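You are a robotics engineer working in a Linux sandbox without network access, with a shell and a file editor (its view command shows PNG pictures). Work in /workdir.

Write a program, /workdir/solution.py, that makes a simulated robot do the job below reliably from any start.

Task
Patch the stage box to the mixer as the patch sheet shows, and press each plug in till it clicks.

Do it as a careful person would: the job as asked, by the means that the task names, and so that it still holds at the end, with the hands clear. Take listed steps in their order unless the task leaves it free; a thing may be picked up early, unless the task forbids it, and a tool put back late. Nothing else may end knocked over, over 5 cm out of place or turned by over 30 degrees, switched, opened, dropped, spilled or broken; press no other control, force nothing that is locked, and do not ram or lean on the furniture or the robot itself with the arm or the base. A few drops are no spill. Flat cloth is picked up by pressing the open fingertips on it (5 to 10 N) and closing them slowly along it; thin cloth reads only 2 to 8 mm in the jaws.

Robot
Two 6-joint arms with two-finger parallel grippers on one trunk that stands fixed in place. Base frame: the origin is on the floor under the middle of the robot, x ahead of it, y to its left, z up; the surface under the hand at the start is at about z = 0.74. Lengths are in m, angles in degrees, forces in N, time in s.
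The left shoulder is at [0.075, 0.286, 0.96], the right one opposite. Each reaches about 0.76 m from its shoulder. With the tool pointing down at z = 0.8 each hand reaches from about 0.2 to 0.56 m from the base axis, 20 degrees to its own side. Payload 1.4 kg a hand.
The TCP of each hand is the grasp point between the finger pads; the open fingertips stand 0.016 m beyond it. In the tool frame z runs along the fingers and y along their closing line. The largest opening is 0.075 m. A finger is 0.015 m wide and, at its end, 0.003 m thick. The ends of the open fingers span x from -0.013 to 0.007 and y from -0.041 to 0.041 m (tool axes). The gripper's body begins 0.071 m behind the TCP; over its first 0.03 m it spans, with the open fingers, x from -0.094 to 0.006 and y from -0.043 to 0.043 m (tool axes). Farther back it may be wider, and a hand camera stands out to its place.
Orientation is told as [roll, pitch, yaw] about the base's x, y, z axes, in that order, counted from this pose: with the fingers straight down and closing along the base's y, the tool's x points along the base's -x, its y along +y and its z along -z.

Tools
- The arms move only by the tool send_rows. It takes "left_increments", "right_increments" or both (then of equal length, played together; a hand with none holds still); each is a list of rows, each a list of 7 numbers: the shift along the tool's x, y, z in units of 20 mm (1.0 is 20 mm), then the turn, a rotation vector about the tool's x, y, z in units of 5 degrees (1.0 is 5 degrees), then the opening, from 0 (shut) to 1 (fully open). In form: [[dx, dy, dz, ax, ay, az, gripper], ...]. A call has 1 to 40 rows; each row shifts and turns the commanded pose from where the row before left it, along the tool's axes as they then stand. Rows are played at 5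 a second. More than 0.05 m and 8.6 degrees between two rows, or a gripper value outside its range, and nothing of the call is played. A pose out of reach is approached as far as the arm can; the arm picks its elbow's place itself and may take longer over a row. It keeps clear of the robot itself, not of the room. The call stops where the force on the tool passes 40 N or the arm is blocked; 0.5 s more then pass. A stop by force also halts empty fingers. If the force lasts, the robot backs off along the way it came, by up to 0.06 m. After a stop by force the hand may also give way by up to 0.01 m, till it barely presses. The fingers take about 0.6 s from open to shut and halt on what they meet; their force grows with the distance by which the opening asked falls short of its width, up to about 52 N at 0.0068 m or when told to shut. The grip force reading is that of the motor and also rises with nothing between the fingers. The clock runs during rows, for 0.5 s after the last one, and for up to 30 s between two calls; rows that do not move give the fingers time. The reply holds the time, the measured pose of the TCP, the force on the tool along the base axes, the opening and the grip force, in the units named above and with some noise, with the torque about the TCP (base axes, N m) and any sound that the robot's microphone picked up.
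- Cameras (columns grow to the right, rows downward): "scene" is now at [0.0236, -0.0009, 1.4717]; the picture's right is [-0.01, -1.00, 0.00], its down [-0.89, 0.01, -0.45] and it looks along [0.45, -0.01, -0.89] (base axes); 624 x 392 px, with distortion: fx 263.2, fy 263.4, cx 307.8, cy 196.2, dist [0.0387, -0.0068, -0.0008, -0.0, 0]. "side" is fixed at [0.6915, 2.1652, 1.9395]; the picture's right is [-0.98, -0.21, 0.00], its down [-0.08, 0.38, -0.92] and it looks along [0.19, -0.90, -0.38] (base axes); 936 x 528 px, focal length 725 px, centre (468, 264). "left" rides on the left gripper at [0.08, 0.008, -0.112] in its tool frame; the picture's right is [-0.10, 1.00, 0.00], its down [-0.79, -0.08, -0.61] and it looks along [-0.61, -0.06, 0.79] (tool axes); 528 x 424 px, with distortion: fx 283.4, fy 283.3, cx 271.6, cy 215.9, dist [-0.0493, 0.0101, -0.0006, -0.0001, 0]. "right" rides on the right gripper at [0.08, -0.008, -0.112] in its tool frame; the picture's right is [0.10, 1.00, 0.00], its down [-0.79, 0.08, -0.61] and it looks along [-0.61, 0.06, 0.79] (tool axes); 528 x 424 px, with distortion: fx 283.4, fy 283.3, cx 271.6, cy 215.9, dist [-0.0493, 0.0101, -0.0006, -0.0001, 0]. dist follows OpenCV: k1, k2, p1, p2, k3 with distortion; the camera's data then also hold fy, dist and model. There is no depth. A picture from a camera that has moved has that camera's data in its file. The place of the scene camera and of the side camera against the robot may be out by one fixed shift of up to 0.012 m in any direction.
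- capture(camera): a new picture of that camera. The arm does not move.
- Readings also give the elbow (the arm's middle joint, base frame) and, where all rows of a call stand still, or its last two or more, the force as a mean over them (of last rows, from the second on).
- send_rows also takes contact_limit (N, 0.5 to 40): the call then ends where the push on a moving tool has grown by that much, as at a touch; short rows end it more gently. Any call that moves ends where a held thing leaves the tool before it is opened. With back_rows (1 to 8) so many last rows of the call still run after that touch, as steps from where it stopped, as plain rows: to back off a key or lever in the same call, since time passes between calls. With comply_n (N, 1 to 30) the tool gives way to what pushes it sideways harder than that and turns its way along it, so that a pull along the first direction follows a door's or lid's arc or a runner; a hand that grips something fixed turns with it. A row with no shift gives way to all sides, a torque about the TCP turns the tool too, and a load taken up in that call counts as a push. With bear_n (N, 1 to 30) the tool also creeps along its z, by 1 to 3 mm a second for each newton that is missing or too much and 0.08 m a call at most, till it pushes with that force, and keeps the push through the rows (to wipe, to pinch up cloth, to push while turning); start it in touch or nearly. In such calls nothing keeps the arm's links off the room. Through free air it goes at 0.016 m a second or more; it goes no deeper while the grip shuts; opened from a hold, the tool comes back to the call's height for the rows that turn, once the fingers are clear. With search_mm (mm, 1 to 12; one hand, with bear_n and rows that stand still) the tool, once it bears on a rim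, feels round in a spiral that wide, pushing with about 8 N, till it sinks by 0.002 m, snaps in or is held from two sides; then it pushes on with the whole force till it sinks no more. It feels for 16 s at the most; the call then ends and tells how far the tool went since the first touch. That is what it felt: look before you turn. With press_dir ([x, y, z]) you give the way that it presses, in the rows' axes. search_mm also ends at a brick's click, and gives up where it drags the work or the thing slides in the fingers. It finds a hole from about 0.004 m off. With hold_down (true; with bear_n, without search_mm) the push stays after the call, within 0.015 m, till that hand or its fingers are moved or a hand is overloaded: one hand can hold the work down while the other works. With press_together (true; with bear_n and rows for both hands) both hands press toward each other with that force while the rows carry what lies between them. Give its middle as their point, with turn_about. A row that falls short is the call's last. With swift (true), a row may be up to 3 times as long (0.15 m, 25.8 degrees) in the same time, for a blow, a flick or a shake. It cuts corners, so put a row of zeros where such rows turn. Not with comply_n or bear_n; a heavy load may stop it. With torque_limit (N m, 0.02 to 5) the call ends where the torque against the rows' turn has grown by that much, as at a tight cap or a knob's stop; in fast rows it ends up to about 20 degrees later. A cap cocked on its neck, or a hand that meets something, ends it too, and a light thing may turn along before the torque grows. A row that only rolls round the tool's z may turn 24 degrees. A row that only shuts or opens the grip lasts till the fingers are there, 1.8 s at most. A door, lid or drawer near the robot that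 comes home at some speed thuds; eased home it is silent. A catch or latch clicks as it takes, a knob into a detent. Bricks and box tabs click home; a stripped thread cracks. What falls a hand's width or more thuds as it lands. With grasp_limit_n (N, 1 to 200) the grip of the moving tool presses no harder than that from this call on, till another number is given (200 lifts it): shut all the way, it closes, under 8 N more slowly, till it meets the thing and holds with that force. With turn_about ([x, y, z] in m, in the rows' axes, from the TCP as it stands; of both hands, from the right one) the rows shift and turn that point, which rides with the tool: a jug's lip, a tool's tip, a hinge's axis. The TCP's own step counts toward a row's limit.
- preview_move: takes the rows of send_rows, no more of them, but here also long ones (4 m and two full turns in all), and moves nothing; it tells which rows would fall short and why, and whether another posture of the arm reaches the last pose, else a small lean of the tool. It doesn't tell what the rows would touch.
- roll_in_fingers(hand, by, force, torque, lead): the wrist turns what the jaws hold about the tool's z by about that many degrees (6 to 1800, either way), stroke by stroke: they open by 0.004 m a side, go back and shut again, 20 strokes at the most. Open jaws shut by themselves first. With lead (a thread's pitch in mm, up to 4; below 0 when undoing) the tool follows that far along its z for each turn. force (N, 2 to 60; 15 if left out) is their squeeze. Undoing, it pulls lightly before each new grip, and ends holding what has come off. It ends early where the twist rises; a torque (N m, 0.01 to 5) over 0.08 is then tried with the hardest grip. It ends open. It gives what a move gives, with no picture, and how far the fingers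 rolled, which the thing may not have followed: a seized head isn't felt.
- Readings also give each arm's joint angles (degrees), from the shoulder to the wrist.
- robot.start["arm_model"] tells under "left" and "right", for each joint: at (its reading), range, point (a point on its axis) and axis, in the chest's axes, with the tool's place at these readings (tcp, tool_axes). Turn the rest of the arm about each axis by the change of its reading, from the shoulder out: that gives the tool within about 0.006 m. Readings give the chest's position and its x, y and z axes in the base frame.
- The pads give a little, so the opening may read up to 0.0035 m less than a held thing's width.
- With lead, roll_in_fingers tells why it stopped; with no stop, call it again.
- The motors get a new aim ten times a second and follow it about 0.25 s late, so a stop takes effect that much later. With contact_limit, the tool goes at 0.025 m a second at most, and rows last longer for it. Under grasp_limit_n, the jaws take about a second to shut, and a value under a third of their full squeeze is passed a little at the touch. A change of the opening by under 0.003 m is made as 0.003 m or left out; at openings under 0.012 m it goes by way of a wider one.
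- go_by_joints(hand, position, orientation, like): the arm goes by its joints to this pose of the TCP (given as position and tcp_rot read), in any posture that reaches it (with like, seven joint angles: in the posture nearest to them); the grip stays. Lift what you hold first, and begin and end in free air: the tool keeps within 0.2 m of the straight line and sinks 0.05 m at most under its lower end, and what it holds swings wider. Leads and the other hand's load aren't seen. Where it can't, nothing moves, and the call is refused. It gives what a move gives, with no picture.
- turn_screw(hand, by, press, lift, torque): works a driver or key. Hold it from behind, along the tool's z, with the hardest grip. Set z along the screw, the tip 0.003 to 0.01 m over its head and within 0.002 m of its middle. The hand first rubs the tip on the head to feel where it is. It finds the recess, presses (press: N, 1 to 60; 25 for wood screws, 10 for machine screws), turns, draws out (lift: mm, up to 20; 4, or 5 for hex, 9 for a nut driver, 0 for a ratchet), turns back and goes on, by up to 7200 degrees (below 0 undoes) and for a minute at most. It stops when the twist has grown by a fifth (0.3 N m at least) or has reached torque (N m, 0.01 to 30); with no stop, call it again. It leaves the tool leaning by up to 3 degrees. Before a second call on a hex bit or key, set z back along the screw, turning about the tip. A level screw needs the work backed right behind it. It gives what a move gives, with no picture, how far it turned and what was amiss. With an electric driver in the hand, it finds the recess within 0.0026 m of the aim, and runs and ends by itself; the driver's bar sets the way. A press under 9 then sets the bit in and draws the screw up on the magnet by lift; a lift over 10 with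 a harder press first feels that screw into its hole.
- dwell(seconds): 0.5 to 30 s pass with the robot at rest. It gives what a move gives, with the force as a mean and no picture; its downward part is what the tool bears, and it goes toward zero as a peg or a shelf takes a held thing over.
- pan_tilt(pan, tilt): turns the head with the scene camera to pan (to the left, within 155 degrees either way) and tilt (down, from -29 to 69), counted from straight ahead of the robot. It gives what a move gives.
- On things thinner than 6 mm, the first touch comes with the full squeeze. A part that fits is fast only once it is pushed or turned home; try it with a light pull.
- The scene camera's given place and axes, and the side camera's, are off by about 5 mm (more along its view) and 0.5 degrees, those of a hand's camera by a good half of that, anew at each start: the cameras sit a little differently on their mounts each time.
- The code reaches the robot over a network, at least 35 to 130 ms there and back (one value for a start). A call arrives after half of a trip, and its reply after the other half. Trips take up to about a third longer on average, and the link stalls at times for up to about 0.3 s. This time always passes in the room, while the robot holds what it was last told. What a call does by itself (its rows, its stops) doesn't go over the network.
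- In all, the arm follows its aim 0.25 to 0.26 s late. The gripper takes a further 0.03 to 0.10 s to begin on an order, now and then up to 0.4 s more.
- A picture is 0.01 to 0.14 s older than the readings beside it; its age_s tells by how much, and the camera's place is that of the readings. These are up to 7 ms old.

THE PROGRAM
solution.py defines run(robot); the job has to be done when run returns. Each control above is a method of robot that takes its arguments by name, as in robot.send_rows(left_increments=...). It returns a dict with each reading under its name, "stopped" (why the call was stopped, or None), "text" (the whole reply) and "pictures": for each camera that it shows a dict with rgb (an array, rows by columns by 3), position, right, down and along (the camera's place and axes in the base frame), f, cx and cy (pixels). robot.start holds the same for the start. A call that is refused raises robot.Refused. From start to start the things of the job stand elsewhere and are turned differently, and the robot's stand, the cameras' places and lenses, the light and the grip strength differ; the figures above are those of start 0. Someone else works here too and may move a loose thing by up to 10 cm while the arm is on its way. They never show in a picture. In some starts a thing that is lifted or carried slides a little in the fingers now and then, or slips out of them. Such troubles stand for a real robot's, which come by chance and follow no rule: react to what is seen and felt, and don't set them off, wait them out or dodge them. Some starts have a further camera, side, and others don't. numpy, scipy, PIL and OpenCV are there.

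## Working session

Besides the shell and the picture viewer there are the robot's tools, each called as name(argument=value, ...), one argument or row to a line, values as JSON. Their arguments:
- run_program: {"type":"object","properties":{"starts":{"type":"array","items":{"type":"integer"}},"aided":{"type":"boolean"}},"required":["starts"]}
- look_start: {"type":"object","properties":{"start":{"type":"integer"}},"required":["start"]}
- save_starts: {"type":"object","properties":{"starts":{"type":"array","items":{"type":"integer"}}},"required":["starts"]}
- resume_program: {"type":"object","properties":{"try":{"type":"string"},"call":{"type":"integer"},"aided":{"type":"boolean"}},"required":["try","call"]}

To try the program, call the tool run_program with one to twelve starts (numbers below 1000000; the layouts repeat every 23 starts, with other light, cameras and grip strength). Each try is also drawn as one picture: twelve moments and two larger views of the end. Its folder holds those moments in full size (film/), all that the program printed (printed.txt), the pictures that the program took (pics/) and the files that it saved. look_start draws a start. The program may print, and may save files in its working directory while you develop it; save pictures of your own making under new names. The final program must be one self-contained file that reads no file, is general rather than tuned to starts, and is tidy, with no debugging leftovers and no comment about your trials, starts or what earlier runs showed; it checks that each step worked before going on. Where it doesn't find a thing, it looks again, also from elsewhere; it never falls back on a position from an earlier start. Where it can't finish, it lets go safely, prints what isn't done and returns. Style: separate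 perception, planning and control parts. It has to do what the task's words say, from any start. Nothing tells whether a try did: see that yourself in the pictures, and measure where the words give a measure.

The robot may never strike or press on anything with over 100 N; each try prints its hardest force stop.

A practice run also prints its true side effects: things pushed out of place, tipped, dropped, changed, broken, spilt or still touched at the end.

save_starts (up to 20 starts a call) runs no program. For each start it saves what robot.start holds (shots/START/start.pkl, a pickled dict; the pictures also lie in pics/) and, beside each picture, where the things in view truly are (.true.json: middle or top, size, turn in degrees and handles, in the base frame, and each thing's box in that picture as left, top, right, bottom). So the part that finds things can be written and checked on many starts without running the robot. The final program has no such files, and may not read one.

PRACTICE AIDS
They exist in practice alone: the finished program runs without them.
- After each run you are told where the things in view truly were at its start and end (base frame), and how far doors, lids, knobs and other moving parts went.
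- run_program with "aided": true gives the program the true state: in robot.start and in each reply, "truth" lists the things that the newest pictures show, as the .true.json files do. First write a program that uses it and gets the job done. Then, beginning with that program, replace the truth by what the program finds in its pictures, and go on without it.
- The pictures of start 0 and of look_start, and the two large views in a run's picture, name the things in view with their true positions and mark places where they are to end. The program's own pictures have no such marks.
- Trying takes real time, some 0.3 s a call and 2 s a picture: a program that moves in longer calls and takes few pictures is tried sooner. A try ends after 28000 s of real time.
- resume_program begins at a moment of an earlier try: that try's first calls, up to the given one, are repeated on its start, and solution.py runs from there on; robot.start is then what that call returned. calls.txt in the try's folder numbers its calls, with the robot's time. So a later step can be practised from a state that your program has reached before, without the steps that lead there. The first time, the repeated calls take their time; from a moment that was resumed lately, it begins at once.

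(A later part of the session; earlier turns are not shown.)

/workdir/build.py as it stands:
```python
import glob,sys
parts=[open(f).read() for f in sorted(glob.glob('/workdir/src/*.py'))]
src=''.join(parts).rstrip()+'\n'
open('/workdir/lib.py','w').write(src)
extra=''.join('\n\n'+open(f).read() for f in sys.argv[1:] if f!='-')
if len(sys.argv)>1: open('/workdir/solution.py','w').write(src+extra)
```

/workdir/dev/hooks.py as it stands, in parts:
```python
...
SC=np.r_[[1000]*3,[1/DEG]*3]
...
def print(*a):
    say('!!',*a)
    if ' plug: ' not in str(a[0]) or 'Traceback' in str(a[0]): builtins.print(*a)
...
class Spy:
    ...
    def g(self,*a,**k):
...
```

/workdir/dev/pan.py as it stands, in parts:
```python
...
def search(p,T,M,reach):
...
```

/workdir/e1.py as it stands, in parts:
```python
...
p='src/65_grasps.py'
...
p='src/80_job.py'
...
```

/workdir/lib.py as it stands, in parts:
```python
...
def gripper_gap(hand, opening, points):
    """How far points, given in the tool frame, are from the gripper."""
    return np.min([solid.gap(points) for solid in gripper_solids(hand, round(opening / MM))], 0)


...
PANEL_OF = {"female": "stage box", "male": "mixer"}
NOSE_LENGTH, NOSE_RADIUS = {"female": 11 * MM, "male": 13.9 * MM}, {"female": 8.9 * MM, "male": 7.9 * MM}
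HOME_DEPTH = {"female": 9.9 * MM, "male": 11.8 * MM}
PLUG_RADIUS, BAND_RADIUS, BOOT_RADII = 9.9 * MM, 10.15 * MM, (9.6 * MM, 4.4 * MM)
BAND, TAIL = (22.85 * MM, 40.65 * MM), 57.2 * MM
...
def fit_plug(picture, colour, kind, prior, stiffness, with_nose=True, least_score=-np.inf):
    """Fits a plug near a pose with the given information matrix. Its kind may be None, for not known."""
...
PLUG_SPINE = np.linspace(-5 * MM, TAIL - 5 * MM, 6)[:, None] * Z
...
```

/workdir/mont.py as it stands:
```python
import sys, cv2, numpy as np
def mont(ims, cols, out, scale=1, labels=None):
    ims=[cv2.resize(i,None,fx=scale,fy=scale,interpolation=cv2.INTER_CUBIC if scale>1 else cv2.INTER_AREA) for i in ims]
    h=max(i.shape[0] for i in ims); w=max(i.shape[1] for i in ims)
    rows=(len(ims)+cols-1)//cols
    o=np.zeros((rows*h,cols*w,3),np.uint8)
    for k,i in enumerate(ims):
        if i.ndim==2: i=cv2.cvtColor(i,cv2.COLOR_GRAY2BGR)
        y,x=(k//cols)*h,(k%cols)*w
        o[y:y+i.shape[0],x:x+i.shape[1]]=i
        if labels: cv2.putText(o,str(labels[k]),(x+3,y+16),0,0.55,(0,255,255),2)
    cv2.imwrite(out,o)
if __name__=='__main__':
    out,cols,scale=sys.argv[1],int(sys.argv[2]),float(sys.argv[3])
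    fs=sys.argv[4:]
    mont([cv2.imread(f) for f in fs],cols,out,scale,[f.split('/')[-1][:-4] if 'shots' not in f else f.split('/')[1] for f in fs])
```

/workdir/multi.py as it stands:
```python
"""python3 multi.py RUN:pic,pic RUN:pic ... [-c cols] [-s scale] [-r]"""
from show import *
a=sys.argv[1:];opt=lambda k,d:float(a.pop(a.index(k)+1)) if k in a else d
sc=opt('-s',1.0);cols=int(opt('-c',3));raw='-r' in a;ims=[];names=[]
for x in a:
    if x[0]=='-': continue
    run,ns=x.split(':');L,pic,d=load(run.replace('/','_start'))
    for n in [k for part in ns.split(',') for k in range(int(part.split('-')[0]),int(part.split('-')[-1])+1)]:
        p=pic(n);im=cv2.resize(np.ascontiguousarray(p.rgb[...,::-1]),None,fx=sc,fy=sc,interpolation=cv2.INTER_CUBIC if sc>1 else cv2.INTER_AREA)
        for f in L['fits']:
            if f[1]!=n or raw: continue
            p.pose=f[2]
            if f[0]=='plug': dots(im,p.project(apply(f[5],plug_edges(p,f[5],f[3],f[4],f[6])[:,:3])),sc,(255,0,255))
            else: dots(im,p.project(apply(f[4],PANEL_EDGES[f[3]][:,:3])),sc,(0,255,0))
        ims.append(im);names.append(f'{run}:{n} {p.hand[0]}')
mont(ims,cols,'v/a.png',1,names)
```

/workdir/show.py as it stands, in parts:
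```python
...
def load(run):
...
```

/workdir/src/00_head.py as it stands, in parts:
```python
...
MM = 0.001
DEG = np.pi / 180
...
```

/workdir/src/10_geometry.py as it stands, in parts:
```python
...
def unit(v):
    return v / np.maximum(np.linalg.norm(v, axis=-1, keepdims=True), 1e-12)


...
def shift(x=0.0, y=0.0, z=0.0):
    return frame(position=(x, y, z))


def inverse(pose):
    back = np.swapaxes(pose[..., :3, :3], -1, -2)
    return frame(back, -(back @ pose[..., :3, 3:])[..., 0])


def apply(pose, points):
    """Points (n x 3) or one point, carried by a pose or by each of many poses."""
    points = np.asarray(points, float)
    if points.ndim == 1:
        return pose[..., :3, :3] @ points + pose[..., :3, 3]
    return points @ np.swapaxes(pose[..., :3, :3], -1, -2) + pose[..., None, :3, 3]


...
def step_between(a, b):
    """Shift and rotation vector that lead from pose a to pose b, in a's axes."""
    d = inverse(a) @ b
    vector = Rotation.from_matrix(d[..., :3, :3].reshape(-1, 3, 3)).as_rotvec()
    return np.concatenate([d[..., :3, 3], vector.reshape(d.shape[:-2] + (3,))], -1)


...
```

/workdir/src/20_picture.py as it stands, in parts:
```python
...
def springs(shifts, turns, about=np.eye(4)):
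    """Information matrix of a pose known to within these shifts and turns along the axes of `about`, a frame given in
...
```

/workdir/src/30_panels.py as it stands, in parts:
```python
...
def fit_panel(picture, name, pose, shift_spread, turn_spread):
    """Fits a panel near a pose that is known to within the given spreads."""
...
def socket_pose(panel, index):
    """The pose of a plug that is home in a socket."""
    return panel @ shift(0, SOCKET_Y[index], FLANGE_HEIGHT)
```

```bash
cd /workdir && python3 - <<'EOF'
from show import *
L,pic,d=load('032_start64')
pt=np.array([0.499,-0.222,0.817]);ims=[];names=[];last=0
for n in range(86,200):
    m=L['pics'][n];q=apply(inverse(m['pose']),pt);px=q[:2]/q[2]*m['focal']+m['centre']
    if q[2]>0 and 30<px[0]<500 and 30<px[1]<330 and q[2]<0.3 and (n>last+5 or n>196):
        last=n;p=pic(n);x0,y0=np.clip(px.astype(int),(60,60),(468,364))
        ims.append(cv2.resize(np.ascontiguousarray(p.rgb[y0-60:y0+60,x0-60:x0+60,::-1]),None,fx=2.2,fy=2.2,interpolation=cv2.INTER_CUBIC));names.append(str(n))
mont(ims,6,'v/a.png',1,names)
EOF
```

```text
(no output)
```

View /workdir/v/a.png

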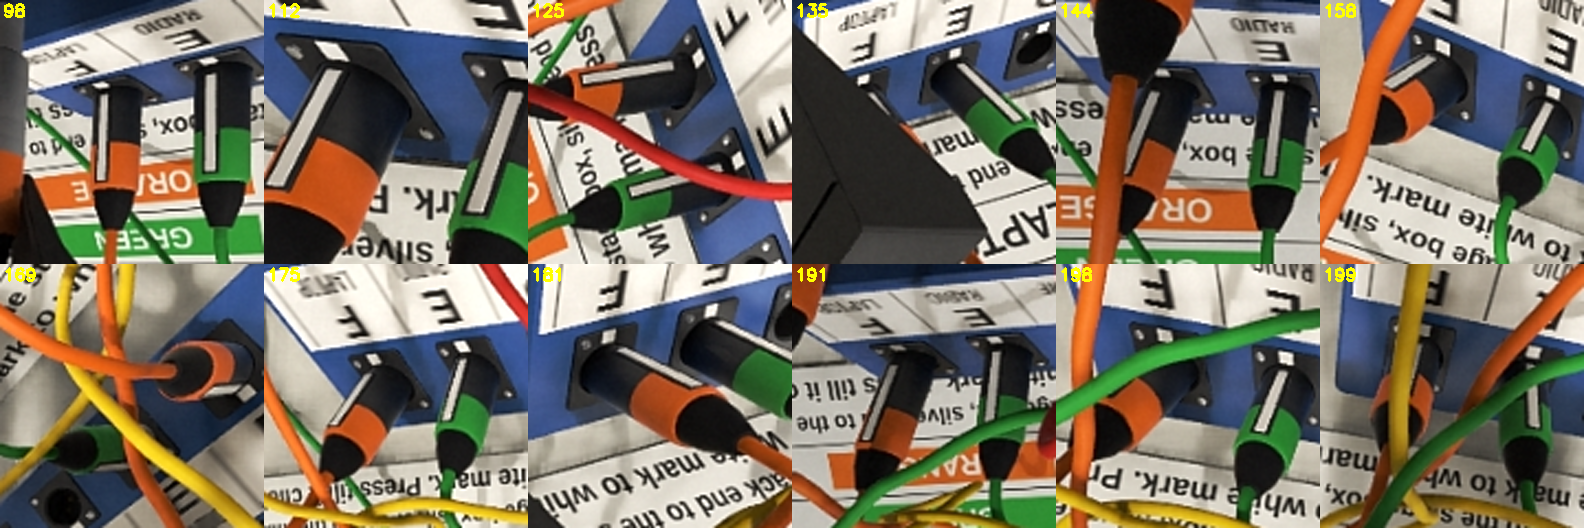

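```bash
cd /workdir && python3 build.py && cat > seated.py <<'EOF'
"""python3 seated.py RUN colour kind index lo hi: the pose of a seated plug against its socket in each picture"""
from show import *
run,col,kind,idx,lo,hi=sys.argv[1:7];L,pic,d=load(run);name=PANEL_OF[kind];SC=np.r_[[1000]*3,[1/DEG]*3]
np.set_printoptions(precision=1,suppress=True,linewidth=200)
P=L['panels'][name]
for n in range(int(lo),int(hi)+1):
    m=L['pics'][n];q=apply(inverse(m['pose']),apply(socket_pose(P,int(idx)),0.025*Z));px=q[:2]/q[2]*m['focal']+m['centre']
    if q[2]>0 and 10<px[0]<520 and 10<px[1]<360 and q[2]<0.33:
        p=pic(n);pf=fit_panel(p,name,P,5*MM,0.7*DEG)
        home=socket_pose(pf.pose,int(idx))@shift(z=NOSE_LENGTH[kind]-HOME_DEPTH[kind])
        f=fit_plug(p,col,kind,home,springs((MM,MM,5*MM),4*DEG),with_nose=False)
        print(n,p.hand[0],'call',m['call'],'panel %.2f n%.0f'%(pf.share,pf.count),'plug %.2f n%.0f st%d'%(f.share,f.count,f.with_stripe),step_between(home,f.pose)*SC,'elev %.0f'%(np.arcsin(unit(p.pose[:3,3]-home[:3,3])[2])/DEG))
EOF
python3 seated.py 032_start64 orange female 5 86 150; sed -n '350,412p' runs/032_start64/log.txt | cut -c1-150
```

```text
98 r call 577 panel 0.88 n132 plug 0.92 n74 st1 [-0.5  0.1 -0.1  1.4  0.6  0.3] elev 19
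99 r call 581 panel 0.89 n128 plug 0.85 n64 st1 [-0.3 -0.2 -0.   1.1  0.2  0.2] elev 16
100 r call 585 panel 0.90 n129 plug 0.87 n68 st1 [-0.1 -0.1 -0.1  1.1 -0.  -0.2] elev 15
101 r call 588 panel 0.87 n126 plug 0.87 n67 st1 [-0.4  0.1 -0.1  1.2 -0.1 -0.4] elev 14
102 r call 590 panel 0.69 n108 plug 0.84 n64 st1 [-1.4  1.   2.8 -1.3 -2.8  0.6] elev 14
112 r call 671 panel 0.35 n66 plug 0.84 n58 st1 [ 3.6  1.5  1.4  1.6 -0.2 -0. ] elev 35
121 r call 744 panel 0.51 n65 plug 0.91 n21 st0 [ 0.2 -0.6  5.7  8.   1.6  0. ] elev 61
125 l call 773 panel 0.89 n77 plug 0.96 n61 st1 [-0.4 -0.8  4.4  7.9  2.5 -0.2] elev 35
127 r call 783 panel 0.89 n146 plug 0.00 n0 st0 [0. 0. 0. 0. 0. 0.] elev 69
128 r call 799 panel 0.44 n33 plug 0.00 n0 st0 [0. 0. 0. 0. 0. 0.] elev 66
129 r call 809 panel 0.95 n144 plug 0.93 n73 st1 [-0.3 -1.3  3.7  7.   4.2 -0.9] elev 34
133 r call 831 panel 0.84 n171 plug 0.95 n31 st0 [-0.3 -0.4  4.2  8.1  1.6  0. ] elev 10
134 r call 833 panel 0.84 n175 plug 0.83 n45 st1 [   1.1    0.3    4.3    0.     9.3 -120.5] elev 10
135 r call 845 panel 0.97 n105 plug 0.00 n0 st0 [ 1.  -1.3  1.7  0.7  0.  -0. ] elev 37
144 l call 920 panel 0.88 n202 plug 0.72 n58 st1 [-0.6 -1.   4.7  7.8 -2.8  2.5] elev 26
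145 l call 927 panel 0.87 n181 plug 0.77 n61 st1 [-1.1 -1.1  5.3  7.1 -4.   1.9] elev 23
146 l call 935 panel 0.88 n182 plug 0.72 n57 st1 [ -0.3  -1.8   7.9   3.4 -11.1   1.3] elev 22
147 l call 938 panel 0.88 n179 plug 0.70 n55 st1 [-0.6 -1.4  6.1  6.  -6.8  1.1] elev 22
148 l call 941 panel 0.86 n170 plug 0.61 n48 st1 [-0.6 -1.3  5.6  6.8 -5.3  1.2] elev 22
149 l call 943 panel 0.88 n165 plug 0.56 n45 st1 [-0.7 -1.   6.   6.8 -6.7  0.2] elev 21
 pic95 right fit orange male share 0.94 n74 sc4.1 fr0.44 st1 [ 0.6 -0.1  0.2 -0.  -0.3 -0. ] 
 settle [ 0.5  0.1 -0.2  0.1 -0.3  0.1]
 pic96 right fit orange male share 0.97 n61 sc4.0 fr0.65 st1 [0.4 0.1 0.1 0.6 0.3 0.2] 
 study_grasp right R35 b46 f-47 w18.4
> insert orange male plug call564 t698 cpu62
 pic97 right fit orange male share 0.94 n57 sc3.3 fr0.51 st1 [-0.3  0.2 -0.1  0.4  0.9  0.8] 
 study_grasp right R35 b47 f-47 w18.4
 > try_socket orange male plug call576 t714 cpu63
  pic98 right fit orange male share 0.89 n48 sc3.2 fr0.40 st1 [-0.3  0.3 -0.2  1.2  1.3  0.1] 
  study_grasp right R35 b49 f-47 w18.4
  pic98 mixer share 0.93 n108/116 [ 0.6 -0.9 -0.1 -0.3  0.4 -0. ]
  sight_socket tip [ 0.1  2.4 20.1] tilt [ 1.8  0.7 -0.1] F [-1.9 -1.7  0.5]
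  settle [ 0.4  0.3  0.5 -0.  -0.1 -0. ]
  pic99 right fit orange male share 0.88 n49 sc3.2 fr0.41 st1 [-0.1  0.1 -0.   0.2  0.   0.1] 
  study_grasp right R35 b49 f-48 w18.4
  pic99 mixer share 0.92 n120/130 [-0.1  0.3  0.  -0.2  0.5  0.1]
  sight_socket tip [ 0.8 -1.   7.4] tilt [-0.  -0.2  0.1] F [-1.3 -1.5 -0.1]
  settle [ 0.1 -0.   0.4  0.1 -0.  -0.1]
  pic100 right fit orange male share 0.87 n49 sc3.2 fr0.38 st1 [ 0.1 -0.  -0.   0.1  0.1  0. ] 
  study_grasp right R35 b49 f-48 w18.4
  pic100 mixer share 0.92 n138/150 [-0.4  0.7  0.3 -0.2  0.5  0.2]
  sight_socket tip [ 0.3 -0.7  1.7] tilt [-0.2  0.2  0. ] F [ 1.   0.2 -0.4]
  press 3N [-0.1  0.2 11.3  0.2 -0.  -0.1]
  pic101 right fit orange male share 0.87 n50 sc3.2 fr0.35 st1 [-1.   0.6 -0.   1.   1.6  0.9] 
  study_grasp right R35 b51 f-48 w18.4
  pic101 mixer share 0.91 n141/156 [-1.   0.9  0.  -0.1  0.6  0.3]
  sight_socket tip [-1.1  1.1 -2.2] tilt [1.1 1.4 0.8] F [0.4 1.7 1.5]
  press 8N [-1.8  0.5  6.1  0.5  0.4 -0. ]
  pic102 right fit orange male share 0.88 n50 sc3.2 fr0.31 st1 [0.  0.1 0.  0.1 0.  0.3] 
  study_grasp right R35 b51 f-48 w18.4
  pic102 mixer share 0.89 n145/162 [-2.3  1.3 -0.8  0.   1.   0.2]
  sight_socket tip [-1.2  1.2 -6.1] tilt [1.3 1.5 1.2] F [-0.3 -1.6  3.2]
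  > drive_home orange male plug call590 t724 cpu63
   press 10N [-1.4  1.1  2.3  0.7  0.4  0. ]
   #592 right {} t727 F [ 0.6  1.6 13.5] w 0.0184   ['heard: snap']
   press 14N [-1.9  1.2 -1.   0.7  0.4  0.1]
   press 0N [ 0.1 -0.5  1.1  0.2 -0.   0. ]
> pick yellow female plug call599 t737 cpu64
 > locate yellow female plug call599 t737 cpu64
   found yellow female fr0.23 s0.99 n89 sc4.0 st1 [372.1 349.9 751.2] [1.  0.2 0. ]
   found yellow male fr0.60 s1.00 n79 sc4.0 st1 [382.6 301.  750.7] [ 1.   0.2 -0. ]
  scan pic103 ym[404 306 751] yf[394 354 751]
  pic103 mixer share 0.00 n0/0 [0. 0. 0. 0. 0. 0.]
  pic103 stage box share 0.00 n0/0 [0. 0. 0. 0. 0. 0.]
 picks ['1.7 left N7 b114 f-1 o38', '2.1 left N6 b125 f-1 o38']
 pic104 left fit yellow female share 0.94 n85 sc3.4 fr0.28 st1 [-0.5  1.   3.7 -0.7 -0.2  0.3] 
 settle [-0.1 -0.3  0.3 -0.  -0.2 -0.3]
 pic105 left fit yellow female share 0.93 n79 sc2.9 fr0.29 st1 [ 0.8 -0.9 -0.5 -0.   0.6 -0.4] 
 settle [ 0.5 -0.8 -0.6 -0.   0.2  0.3]
 pic106 left fit yellow female share 0.99 n59 sc1.6 fr0.19 st1 [-1.1 -0.9 -0.1  0.7 -0.3 -0.2] 
 study_grasp left N9 b114 f-0 w18.1
 > lift_clear yellow female plug call614 t755 cpu66
  hoist [array([ 344.,  296., 1305.]), array([ 391.,  157., 1105.])] land [428.3 154.5 753.1]
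> hand_over yellow female plug call628 t774 cpu66
 next_hand_over R34 b32 f0 at [353. 127. 963.] gap 7
 pic107 left fit yellow female share 0.97 n53 sc0.4 fr0.15 st1 [ 0.   0.   0.1  0.   0.6 -0.1] 
 study_grasp left N9 b115 f-0 w18.1
 pic108 right fit yellow female share 0.97 n77 sc3.8 fr0.12 st1 [-1.1 -0.9  4.5  0.8 -0.5 -0.6] 
 settle [ 0.5  1.5 -0.8  0.  -0.1 -0.1]
 pic109 right fit yellow female share 0.92 n73 sc3.8 fr0.12 st1 [-0.2  0.2 -0.7  0.3 -0.1 -0.1] 
 settle [-0.6 -0.5  0.3  0.1 -0.2  0.2]
 pic110 right fit yellow female share 0.87 n67 sc4.0 fr0.23 st1 [ 0.3  0.  -0.4  0.1  0.3  0.3] 
 study_grasp right R34 b32 f-0 w18.1
```

```bash
cd /workdir && python3 multi.py 032/64:98,101,102 -r
```

```text
(no output)
```

View /workdir/v/a.png

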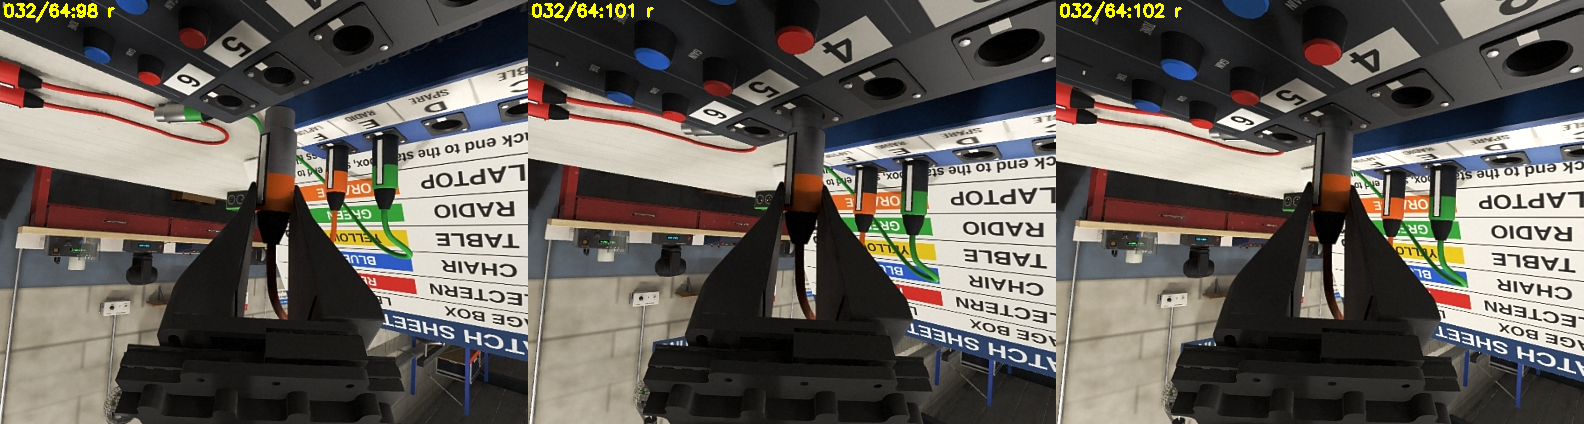

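```bash
cd /workdir && cat src/60_space.py
```

```text
# ======================================================================================================================
# Planning: free space and routes
# ======================================================================================================================

ROBOT_BODY = [Solid(box_corners((-0.3, 0.166), (-0.5, 0.5), (0.78, 0.862))),
              Solid(box_corners((-0.3, 0.12), (-0.42, 0.42), (0.86, 1.02))),
              Solid(box_corners((-0.3, 0.07), (-0.1, 0.1), (0.5, 1.6)))]
PANEL_SOLIDS = {name: Solid(box_corners(PANEL_X[name], (-PANEL_HALF_WIDTH, PANEL_HALF_WIDTH), (-PANEL_HEIGHT, 0)))
                for name in PANELS}
KNOBS = box_corners((-52 * MM, -77 * MM, -107 * MM, -122 * MM, -137 * MM), SOCKET_Y, (-1 * MM,))
PLUG_SPINE = np.linspace(-5 * MM, TAIL - 5 * MM, 6)[:, None] * Z
CORD_LENGTH = 0.42
HELD_OPENING = 19 * MM
JOINT_STIFFNESS = np.array([80, 80, 80, 10, 10, 10])
PARKING = {hand: solve_joints(hand, frame(tool_rotation(0, -10, 0), (0.27, 0.4 * SIDE[hand], 1.02)))[0] for hand in HANDS}

# The point to which a held plug's cord leads, and how far from there the plug's tail may be taken.
Leash = namedtuple("Leash", "point length")


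def ramp(value, good, bad):
    """0 at a good value and better, 1 at a bad one, and growing as a square."""
    return np.maximum((value - good) / (bad - good), 0) ** 2


@lru_cache(maxsize=None)
def gripper_points(hand, millimetres):
    return np.vstack([solid.points for solid in gripper_solids(hand, millimetres)])


class Posture:
    """An arm at many joint angles (n x 6): points on its gripper, and balls that stand for its links and its load."""

    def __init__(self, hand, joints, opening, grasp=None):
        self.hand, self.joints, self.opening = hand, np.atleast_2d(joints), opening
        self.tool, links = arm_links(hand, self.joints)
        self.points = apply(self.tool, gripper_points(hand, round(opening / MM)))
        _, elbow, root, end, wrist = np.moveaxis(links, 1, 0)
        self.balls = np.stack([elbow, wrist] + [root + share * (end - root) for share in np.linspace(0, 1, 7)], 1)
        self.radii = np.array([0.045, 0.042] + [0.04] * 7)
        self.load = self.balls[:, :0] if grasp is None else apply(self.tool @ inverse(grasp), PLUG_SPINE)
        self.balls = np.concatenate([self.balls, self.load], 1)
        self.radii = np.r_[self.radii, [PLUG_RADIUS] * self.load.shape[1]]

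    def gap_to_points(self, points, radii=0.0):
        return (gripper_gap(self.hand, self.opening, apply(inverse(self.tool), points)) - radii).min(-1)

    def gap_to_arm(self, other):
        apart = np.linalg.norm(self.balls[:, :, None] - other.balls[:, None], axis=-1) - self.radii[:, None] - other.radii
        gaps = [apart.min((1, 2))]
        near = np.linalg.norm(self.tool[:, :3, 3] - other.tool[:, :3, 3], axis=-1).min() < 0.42
        for a, b in ((self, other), (other, self)):
            gaps += [a.gap_to_points(b.balls, b.radii)] + ([a.gap_to_points(b.points)] if near else [])
        return np.min(np.broadcast_arrays(*gaps), 0)


class Room:
    """What stands in the arms' way: the table, the panels, the sheet, the plugs that are in and the robot's trunk."""

    def __init__(self, calibration):
        self.calibration = calibration
        self.sheet = Solid(box_corners((0.56, 0.9), (-0.4, 0.3), (0.7, 1.08)))
        self.seated = []

    def keep_off_sheet(self, pose=None):
        """Takes the sheet for a tent at a pose, or for one that fills the space behind the stage box."""
        if pose is None:
            wedge = [(x + 0.3 * z, y, z) for x in (0.075, 0.3) for y in (-0.3, 0.3) for z in (-0.05, 0.28)]
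            self.sheet = Solid(apply(self.calibration.panel("stage box"), wedge))
        else:
            face = apply(pose, box_corners(SHEET_X, SHEET_Y, [5 * MM]))
            self.sheet = Solid(np.vstack([face, face + 0.3 * X]))

    def gap(self, posture):
        """The arm's distance from everything but the table. The robot keeps off its own body by its joints as read."""
        as_read = forward(posture.hand, self.calibration.read_joints(posture.hand, posture.joints))
        solids = [(posture.tool @ inverse(as_read), solid) for solid in ROBOT_BODY] + [(np.eye(4), self.sheet)]
        solids += [(self.calibration.panel(name), PANEL_SOLIDS[name]) for name in self.calibration.place_of]
        gaps = []
        for pose, solid in solids:
            gaps.append(solid.gap(apply(inverse(pose), posture.points)).min(1))
            gaps.append((solid.gap(apply(inverse(pose), posture.balls)) - posture.radii).min(1))
        bumps = [apply(plug.socket(self.calibration), PLUG_SPINE) for plug in self.seated]
        bumps += [apply(self.calibration.panel("mixer"), KNOBS)] if "mixer" in self.calibration.place_of else []
        if bumps:
            bumps = np.vstack(bumps)
            gaps.append(posture.gap_to_points(bumps, PLUG_RADIUS))
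            gaps.append((np.linalg.norm(posture.balls[:, :, None] - bumps, axis=-1).min(2) - posture.radii).min(1) - PLUG_RADIUS)
        return np.min(gaps, 0)

    def gap_to_cords(self, points):
        """Roughly how far points are from the cords that rise from seated plugs and arch between them."""
        cords = [np.full(3, np.inf)]
        for plug in self.seated:
            start, end = (apply(end.socket(self.calibration), TAIL * Z) for end in (plug, plug.partner))
            shares = (0, 0.15, 0.3, 0.45) if plug.partner in self.seated else (0,)
            cords += [start] + [start + 0.04 * Z + share * (end - start) for share in shares]
        return np.linalg.norm(points[..., None, :] - cords, axis=-1).min(-1)

    def gap_to_panels(self, points):
        return np.min([PANEL_SOLIDS[name].gap(apply(inverse(self.calibration.panel(name)), points)) for name in PANELS], 0)

    def ground(self, point):
        """The height of what lies under a point."""
        table = self.calibration.table()
        return table + PANEL_HEIGHT * (self.gap_to_panels(np.r_[point[:2], table + 0.02]) < 0)

    def height(self, posture, tips=True):
        """The arm's height over the table, with or without its fingertips."""
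        counted = tips | (gripper_points(posture.hand, round(posture.opening / MM))[:, 2] < -20 * MM)
        lowest = np.minimum(posture.points[:, counted, 2].min(1), (posture.balls[..., 2] - posture.radii).min(1))
        return lowest - self.calibration.table()

    def depth_in_cords(self, posture):
        """How deep the gripper is in the space in which cords lie and arch."""
        depth, points = 0.05 - self.height(posture), np.concatenate([posture.points, posture.load], 1)
        for plug in self.seated:
            offset = points - plug.socket(self.calibration)[:3, 3]
            depth = np.maximum(depth, np.minimum(0.145 - offset[..., 2], 0.14 - np.hypot(offset[..., 0], offset[..., 1])).max(1))
        return np.maximum(depth, 0)

    def pushing_aim(self, hand, pose, point, force):
        """The aim, in joints as read, at which the soft arm stands at a pose and pushes with a force through a point of
        its tool; and how far that aim keeps from the robot's body, into which the robot would not follow it."""
        joints = self.calibration.read_joints(hand, solve_joints(hand, pose)[0])
        points = apply(forward(hand, joints + 1e-5 * np.eye(7, 6, -1)), point)
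        aim = np.clip(joints + (points[1:] - points[0]) @ force / 1e-5 / JOINT_STIFFNESS, JOINT_LOW, JOINT_HIGH)
        gripper = Posture(hand, aim, HELD_OPENING).points
        return aim, min(solid.gap(gripper).min() for solid in ROBOT_BODY)


def joint_line(a, b, step):
    count = max(1, int(np.ceil(np.abs((b - a) * (1.5, 1.5, 1.5, 1, 1, 1)).max() / step)))
    return a + np.arange(1, count + 1)[:, None] / count * (b - a)


def plan_route(room, hand, start, goal, opening, other, grasp=None, leash=None):
    """Joint angles to pass through on the way to the goal, clear of the room and of the other arm's posture."""
    def measures(joints):
        posture = Posture(hand, joints, opening, grasp)
        gap = np.minimum(np.minimum(room.gap(posture), room.height(posture)), posture.gap_to_arm(other))
        overreach = np.zeros(len(gap))
        if leash is not None:
            tails = apply(posture.tool @ inverse(grasp), TAIL * Z)
            overreach = np.maximum(np.linalg.norm(tails - leash.point, axis=-1) - leash.length + 0.01, 0)
        return gap, room.depth_in_cords(posture), overreach

    def raised(pose, height):
        """The pose lifted to a height, and pointed outward as far as the arm needs to get there."""
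        across = unit(np.cross(pose[:3, 3] - arm_base(hand), Z))
        poses = frame(turn_about(across, np.arange(0, 50, 8) * DEG) @ pose[:3, :3], pose[:3, 3] + max(height - pose[2, 3], 0.02) * Z)
        return poses[np.argmax(solve_joints(hand, poses)[1] > 5 * DEG)]

    end_gaps, _, end_overreach = measures(np.array([start, goal]))
    first, last = forward(hand, start), forward(hand, goal)
    middle, table = forward(hand, (start + goal) / 2), room.calibration.table()
    drawn_back = first @ shift(z=-0.06), last @ shift(z=-0.06)
    options = [[], drawn_back[:1], drawn_back[1:]]
    for height in table + np.array([0.15, 0.22, 0.29]):
        options += [[raised(first, height)], [raised(last, height)], [raised(middle, height)],
                    [raised(first, height), raised(last, height)]]
    random, plain = np.random.default_rng(0), len(options)
    for poses in [[middle], [first, last], drawn_back[:1], drawn_back, [first], [first, middle, last]] * 20:
        options.append([frame(position=random.normal((0, 0.03 * SIDE[hand], 0.05), 0.05)) @ pose
                        @ frame(turn(random.normal(0, 0.2, 3))) for pose in poses])
    best, least = None, np.inf
    for number, vias in enumerate(options):
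        if number >= plain and least < np.inf and not best[1]:
            break
        joints, margins = solve_joints(hand, np.array(vias).reshape(-1, 4, 4))
        corners = [start, *joints, goal]
        length = np.linalg.norm(np.diff(corners, axis=0), axis=1).sum()
        if (margins < 3 * DEG).any() or length > least:
            continue
        path = np.vstack([joint_line(a, b, 5 * DEG) for a, b in zip(corners, corners[1:])])
        gap, depth, overreach = measures(path)
        tools = forward(hand, path)
        allowed = np.min([max(end_gap, -5 * MM) + 0.15 * separation(end, tools)[0] - 2 * MM
                          for end, end_gap in zip((first, last), end_gaps)] + [np.full(len(path), 0.025)], 0)
        stretch = max(overreach.max() - end_overreach.max(), 0)
        crowding = np.maximum(allowed - gap, 0).max()
        sideways = np.linalg.norm(np.diff(np.vstack([first[:2, 3], tools[:, :2, 3]]), axis=0), axis=1)
        cost = length + depth @ (1.5 + 400 * sideways) + 60 * stretch + 200 * crowding
        if (gap > np.minimum(allowed, 6 * MM)).all() and cost < least:
            best, least = (corners[1:], crowding > 5 * MM or stretch > 0.02), cost
    if best is None:
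        raise Trouble(f"no free way for the {hand} arm")
    return best[0]


def plan_giving_way(room, hand, tool, lag, other, random):
    """Joint angles at which a hand is turned far the way that a cord has pulled it, so that the cord can slide off."""
    wish = 0.02 * unit(lag[0]), 55 * DEG * unit(unit(lag[1]) + random.normal(0, 0.3, 3))
    changes = random.normal(0, 1, (2, 500, 3)) * random.uniform(0, 1, (500, 1))
    poses = frame(turn(wish[1] + 0.5 * changes[1]) @ tool[:3, :3], tool[:3, 3] + wish[0] + 0.03 * changes[0])
    joints, margins = solve_joints(hand, poses)
    posture = Posture(hand, joints, LEAVING_OPENING)
    gap = np.minimum(np.minimum(room.gap(posture), room.height(posture)), posture.gap_to_arm(other))
    return joints[np.argmin(np.linalg.norm(changes, axis=(0, 2)) + 9 * ramp(gap, 0.015, 0.005) + 9 * ramp(margins, 8 * DEG, 3 * DEG))]


GAZE = unit(np.array([-0.33, 0, 0.94]))


def camera_views(hand, target, distance, rotations):
    """Tool poses, one for each rotation, that show a point above the fingers in the hand's picture."""
    return frame(rotations, target - rotations @ CAMERA_MOUNT[hand][:3, 3] - distance * (rotations @ GAZE))


def plan_view(room, hand, target, distance, rotation, other, roll_weight=0.3):
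    """Joint angles for a look at a point, as near as may be to the wished distance and tool rotation, and their cost."""
    random = np.random.default_rng(0)
    turns = np.vstack([np.zeros(3), random.normal(0, 1, (600, 3)) * random.uniform(0.05, 0.5, (600, 1))])
    farther = np.r_[0, random.uniform(0, 1, 600) ** 3 * 0.12]
    rotations = rotation @ turn(turns)
    joints, margins = solve_joints(hand, camera_views(hand, target, (distance + farther)[:, None], rotations))
    costs = (np.linalg.norm(rotations @ GAZE - rotation @ GAZE, axis=1) + roll_weight * np.linalg.norm(turns, axis=1)
             + 5 * farther + ramp(margins, 15 * DEG, 4 * DEG))
    order = [k for k in np.argsort(costs)[:120] if margins[k] > 6 * DEG]
    if not order:
        return None, np.inf
    posture = Posture(hand, joints[order], FULL_OPENING)
    gap = np.minimum(np.minimum(room.gap(posture), room.height(posture)), posture.gap_to_arm(other))
    costs = np.where(gap > 0.02, costs[order] + 10 * room.depth_in_cords(posture), np.inf)
    return joints[order[costs.argmin()]], costs.min()
```

```bash
cd /workdir && cat > gaps.py <<'EOF'
"""gap of the gripper, at its lowest, to seated plugs and to the first 30 mm of their cords, for each insertion"""
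from show import *
import re,glob
IDX={'red':(0,2),'blue':(1,0),'yellow':(2,5),'green':(4,1),'orange':(5,4)}
for d in sorted(glob.glob('runs/%s_start*'%sys.argv[1])):
    L=pickle.load(open(d+'/log.pkl','rb'));seated=[];out=[];pic=0
    for l in open(d+'/log.txt'):
        m=re.search(r'pic(\d+)',l)
        if m: pic=int(m[1])
        m=re.search(r'study_grasp \w+ (R\d+ b-?\d+ f-?\d+)',l)
        if m: g=m[1]
        m=re.search(r'sight_socket tip \[(.*?)\]',l)
        if m: tip=float(m[1].split()[-1])
        m=re.search(r'> insert (\w+) (\w+)',l)
        if m: cur=(m[1],m[2])
        if 'heard: snap' in l:
            p=L['pics'][pic];h,tool,o=p['grippers'][0];tool=shift(z=-(HOME_DEPTH[cur[1]]+tip*MM))@tool
            res=[]
            for c,k in seated:
                s=socket_pose(L['panels'][PANEL_OF[k]],IDX[c][k=='male'])
                a=gripper_gap(h,o,apply(inverse(tool)@s,PLUG_SPINE)).min()-PLUG_RADIUS
                b=gripper_gap(h,o,apply(inverse(tool)@s,np.outer(TAIL+np.array([10,20,30])*MM,Z))).min()-3*MM
                res.append((round(a*1000),round(b*1000),c[0]+k[0].upper()))
            if res and min(res)[0]<16: out.append('%s%s(%s):%s'%(cur[0][0],cur[1][0].upper(),g[4:],'%d,%d %s'%min(res)))
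            seated.append(cur)
    print(d[-2:],*out)
EOF
python3 gaps.py 032; python3 gaps.py 026
```

```text
59 gM(b26 f-11):14,9 bM
61 rM(b20 f27):15,10 gM
62 gM(b22 f-44):9,4 bM
63 oF(b22 f1):15,10 gF yM(b20 f-33):7,3 oM gM(b26 f-12):15,9 bM
64 oF(b37 f15):14,12 gF yF(b36 f0):11,7 bF yM(b20 f18):14,8 oM
65
66 yF(b35 f32):15,14 bF yM(b48 f32):15,17 oM
73 yM(b22 f32):10,5 oM
77 gM(b23 f-18):12,8 bM
78 oF(b50 f31):15,18 gF yM(b20 f-47):8,3 oM
81 gM(b22 f-4):15,9 bM
83 yM(b46 f46):14,23 oM gM(b33 f2):15,10 rM
47 yM(b22 f-3):14,9 oM
48 oF(b51 f31):15,18 gF yF(b37 f10):15,11 bF yM(b20 f25):14,9 oM gM(b23 f-2):15,9 rM
49 rF(b52 f-45):12,22 bF yM(b45 f42):12,19 oM gM(b51 f7):15,13 rM
51
52 yM(b21 f18):13,7 oM gM(b22 f-8):15,10 bM
53
54 oF(b24 f-0):-2,-1 gF yF(b24 f2):4,2 bF gM(b24 f9):14,9 bM
55 yF(b34 f0):15,11 bF yM(b19 f20):15,9 oM
56 yM(b20 f16):14,8 oM gM(b30 f-13):11,9 bM
57 oF(b40 f-13):14,10 gF yM(b21 f-20):13,9 oM gM(b26 f-14):11,7 bM
58 yF(b40 f1):14,11 rM yM(b21 f34):10,6 oM gM(b48 f-48):14,24 rM
60 yM(b19 f26):14,9 oM oF(b30 f32):-1,6 oF
```

```bash
cd /workdir && python3 - <<'EOF'
from show import *
np.set_printoptions(precision=0,suppress=True,linewidth=200)
L,pic,d=load('032_start64')
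s=socket_pose(L['panels']['stage box'],5)
for n in (98,100,101,102):
    h,tool,o=L['pics'][n]['grippers'][0]
    pts=apply(inverse(tool)@s,np.outer(np.array([40,57,70,85,100,115])*MM,Z))
    print(n,gripper_gap(h,o,pts)*1000,pts[1]*1000,pts[3]*1000)
ims=[]
for n in (100,101,102):
    p=pic(n);ims.append(cv2.resize(np.ascontiguousarray(p.rgb[110:270,290:440,::-1]),None,fx=3.3,fy=3.3,interpolation=cv2.INTER_CUBIC))
cv2.imwrite('v/a.png',np.hstack(ims))
EOF
```

```text
98 [92. 94. 95. 96. 97. 98.] [-61.  57.  92.] [-82.  57.  73.]
100 [ 94.  96.  97.  99. 101. 101.] [-73.  57.  82.] [-94.  57.  64.]
101 [ 96.  98.  99. 101. 102. 102.] [-77.  57.  81.] [-98.  57.  62.]
102 [ 97.  99. 100. 102. 102. 102.] [-82.  58.  77.] [-103.   58.   59.]
```

View /workdir/v/a.png

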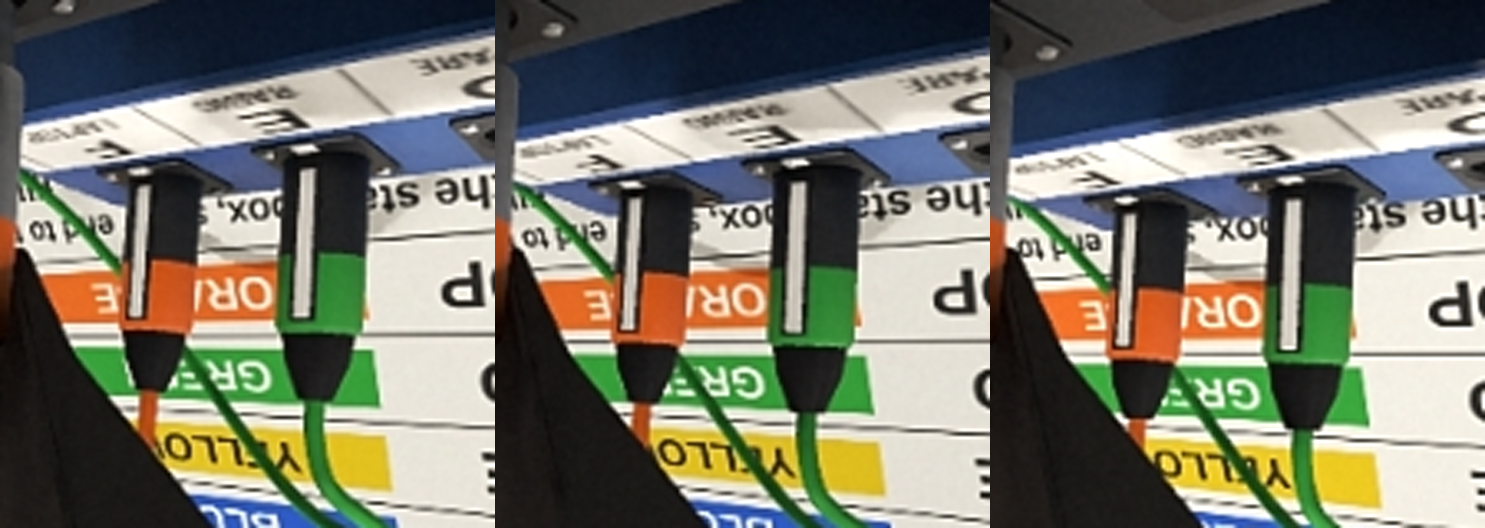

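```bash
cd /workdir && python3 multi.py 032/64:111,112,116,117,121,125 -r; sed -n '413,472p' runs/032_start64/log.txt | grep -v "study_grasp\|settle" | cut -c1-150
```

```text
> insert yellow female plug call657 t808 cpu68
 pic111 right fit yellow female share 0.91 n70 sc3.3 fr0.20 st1 [-0.   0.1 -0.1  0.3 -0.4 -0.4] 
 > try_socket yellow female plug call670 t825 cpu68
  pic112 right fit yellow female share 0.96 n62 sc3.4 fr0.21 st1 [-0.5 -0.1 -0.3 -0.4  2.   0.5] 
  pic112 stage box share 0.95 n191/201 [ 1.  -1.5  0.4 -0.1  0.2 -0.3]
  sight_socket tip [-1.   2.5 21.2] tilt [-0.2  1.7  0.9] F [ 0.9  0.  -0.5]
  pic113 right fit yellow female share 0.96 n62 sc3.4 fr0.18 st1 [ 0.4  0.  -0.2  0.1 -0.3  0.1] 
  pic113 stage box share 0.96 n206/215 [ 0.3 -0.2  0.6 -0.   0.1 -0.2]
  sight_socket tip [ 1.1 -0.4  7.4] tilt [ 0.1 -0.1  0.1] F [0.  0.1 0.3]
  pic114 right fit yellow female share 0.95 n62 sc3.4 fr0.15 st1 [-0.4 -0.1  0.2 -0.1  0.3 -0. ] 
  pic114 stage box share 0.96 n216/226 [ 0.   0.   0.6 -0.1  0.1 -0.2]
  sight_socket tip [-0.6 -0.1  1.9] tilt [-0.3  0.3  0.3] F [0.  0.  0.3]
  press 3N [ 0.3 -1.4  9.1  0.1  0.1 -0.3]
  pic115 right fit yellow female share 0.95 n62 sc3.4 fr0.15 st1 [-1.  -0.1 -0.1 -0.2  2.1  0.2] 
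  pic115 stage box share 0.96 n214/223 [-0.  -1.1 -0.7 -0.   0.3 -0.1]
  sight_socket tip [-1.1 -0.  -0.6] tilt [-0.3  2.   0.1] F [0.5 0.1 4.7]
  press 8N [-1.2  0.7  7.   0.1  0.4 -0.1]
  pic116 right fit yellow female share 0.88 n57 sc3.4 fr0.15 st1 [ 0.1 -0.  -0.1 -0.   0.3 -0.1] 
  pic116 stage box share 0.97 n215/222 [-1.6  0.3 -1.5 -0.   0.5 -0. ]
  sight_socket tip [-1.1 -0.1 -2.6] tilt [-0.2  2.5  0. ] F [1.5 0.8 5.8]
  > drive_home yellow female plug call690 t841 cpu69
   press 10N [-1.7  0.1  3.2  0.2  0.3 -0. ]
   press 14N [-3.  -0.9  1.1  0.3  0.6  0. ]
   #693 right {} t845 F [-0.7  0.9 15.9] w 0.0181   ['heard: snap']
   press 18N [-4.7 -0.7 -3.5  0.1  1.1  0.1]
   press 0N [-0.1  0.5  1.3  0.2  0.  -0.1]
> pick red female plug call700 t856 cpu69
 > locate red female plug call700 t856 cpu69
   found red male fr0.61 s1.00 n81 sc4.0 st1 [ 230.6 -462.   754.1] [ 1.   0.1 -0. ]
   found red female fr0.25 s1.00 n92 sc4.0 st1 [ 226.9 -412.   753.5] [ 1.   0.1 -0. ]
  scan pic117 rf[ 249 -410  753] rm[ 253 -460  754]
  pic117 mixer share 0.00 n0/0 [0. 0. 0. 0. 0. 0.]
  pic117 stage box share 0.00 n0/0 [0. 0. 0. 0. 0. 0.]
 picks ['3.8 right R37 b72 f1 o38', '3.9 right R36 b85 f1 o38']
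 pic118 right fit red female share 1.00 n92 sc4.0 fr0.25 st1 [-1.4  0.2  0.1 -0.3 -0.4  0. ] 
 pic119 right fit red female share 0.99 n89 sc4.0 fr0.25 st1 [-0.6 -0.2 -0.4  0.1  0.8  0.1] 
 pic120 right fit red female share 0.97 n76 sc3.9 fr0.29 st1 [ 0.2 -0.5 -0.   0.8 -0.6  0.3] 
 > lift_clear red female plug call715 t872 cpu71
  hoist [array([ 260., -462., 1302.]), array([ 333., -334., 1102.])] land [ 328.8 -347.1  753.1]
> hand_over red female plug call728 t890 cpu72
 next_hand_over N7 b-140 f60 at [ 393. -133.  996.] gap 8
 pic121 right fit red female share 0.98 n76 sc4.0 fr0.29 st1 [-0.2 -0.6 -0.1 -0.8  0.5 -0.4] 
 pic122 left fit red female share 0.82 n34 sc2.9 fr0.16 st0 [-2.7  0.6 -0.5 -0.3  1.4 -8. ] 
 pic123 left fit red female share 0.86 n47 sc2.8 fr0.14 st1 [-0.1 -1.2 -1.8 -0.7 -0.9  8.2] 
 pic124 left fit red female share 1.00 n48 sc3.4 fr0.09 st1 [ 0.7  2.7  2.3 -0.2  0.4 -4.2] 
```

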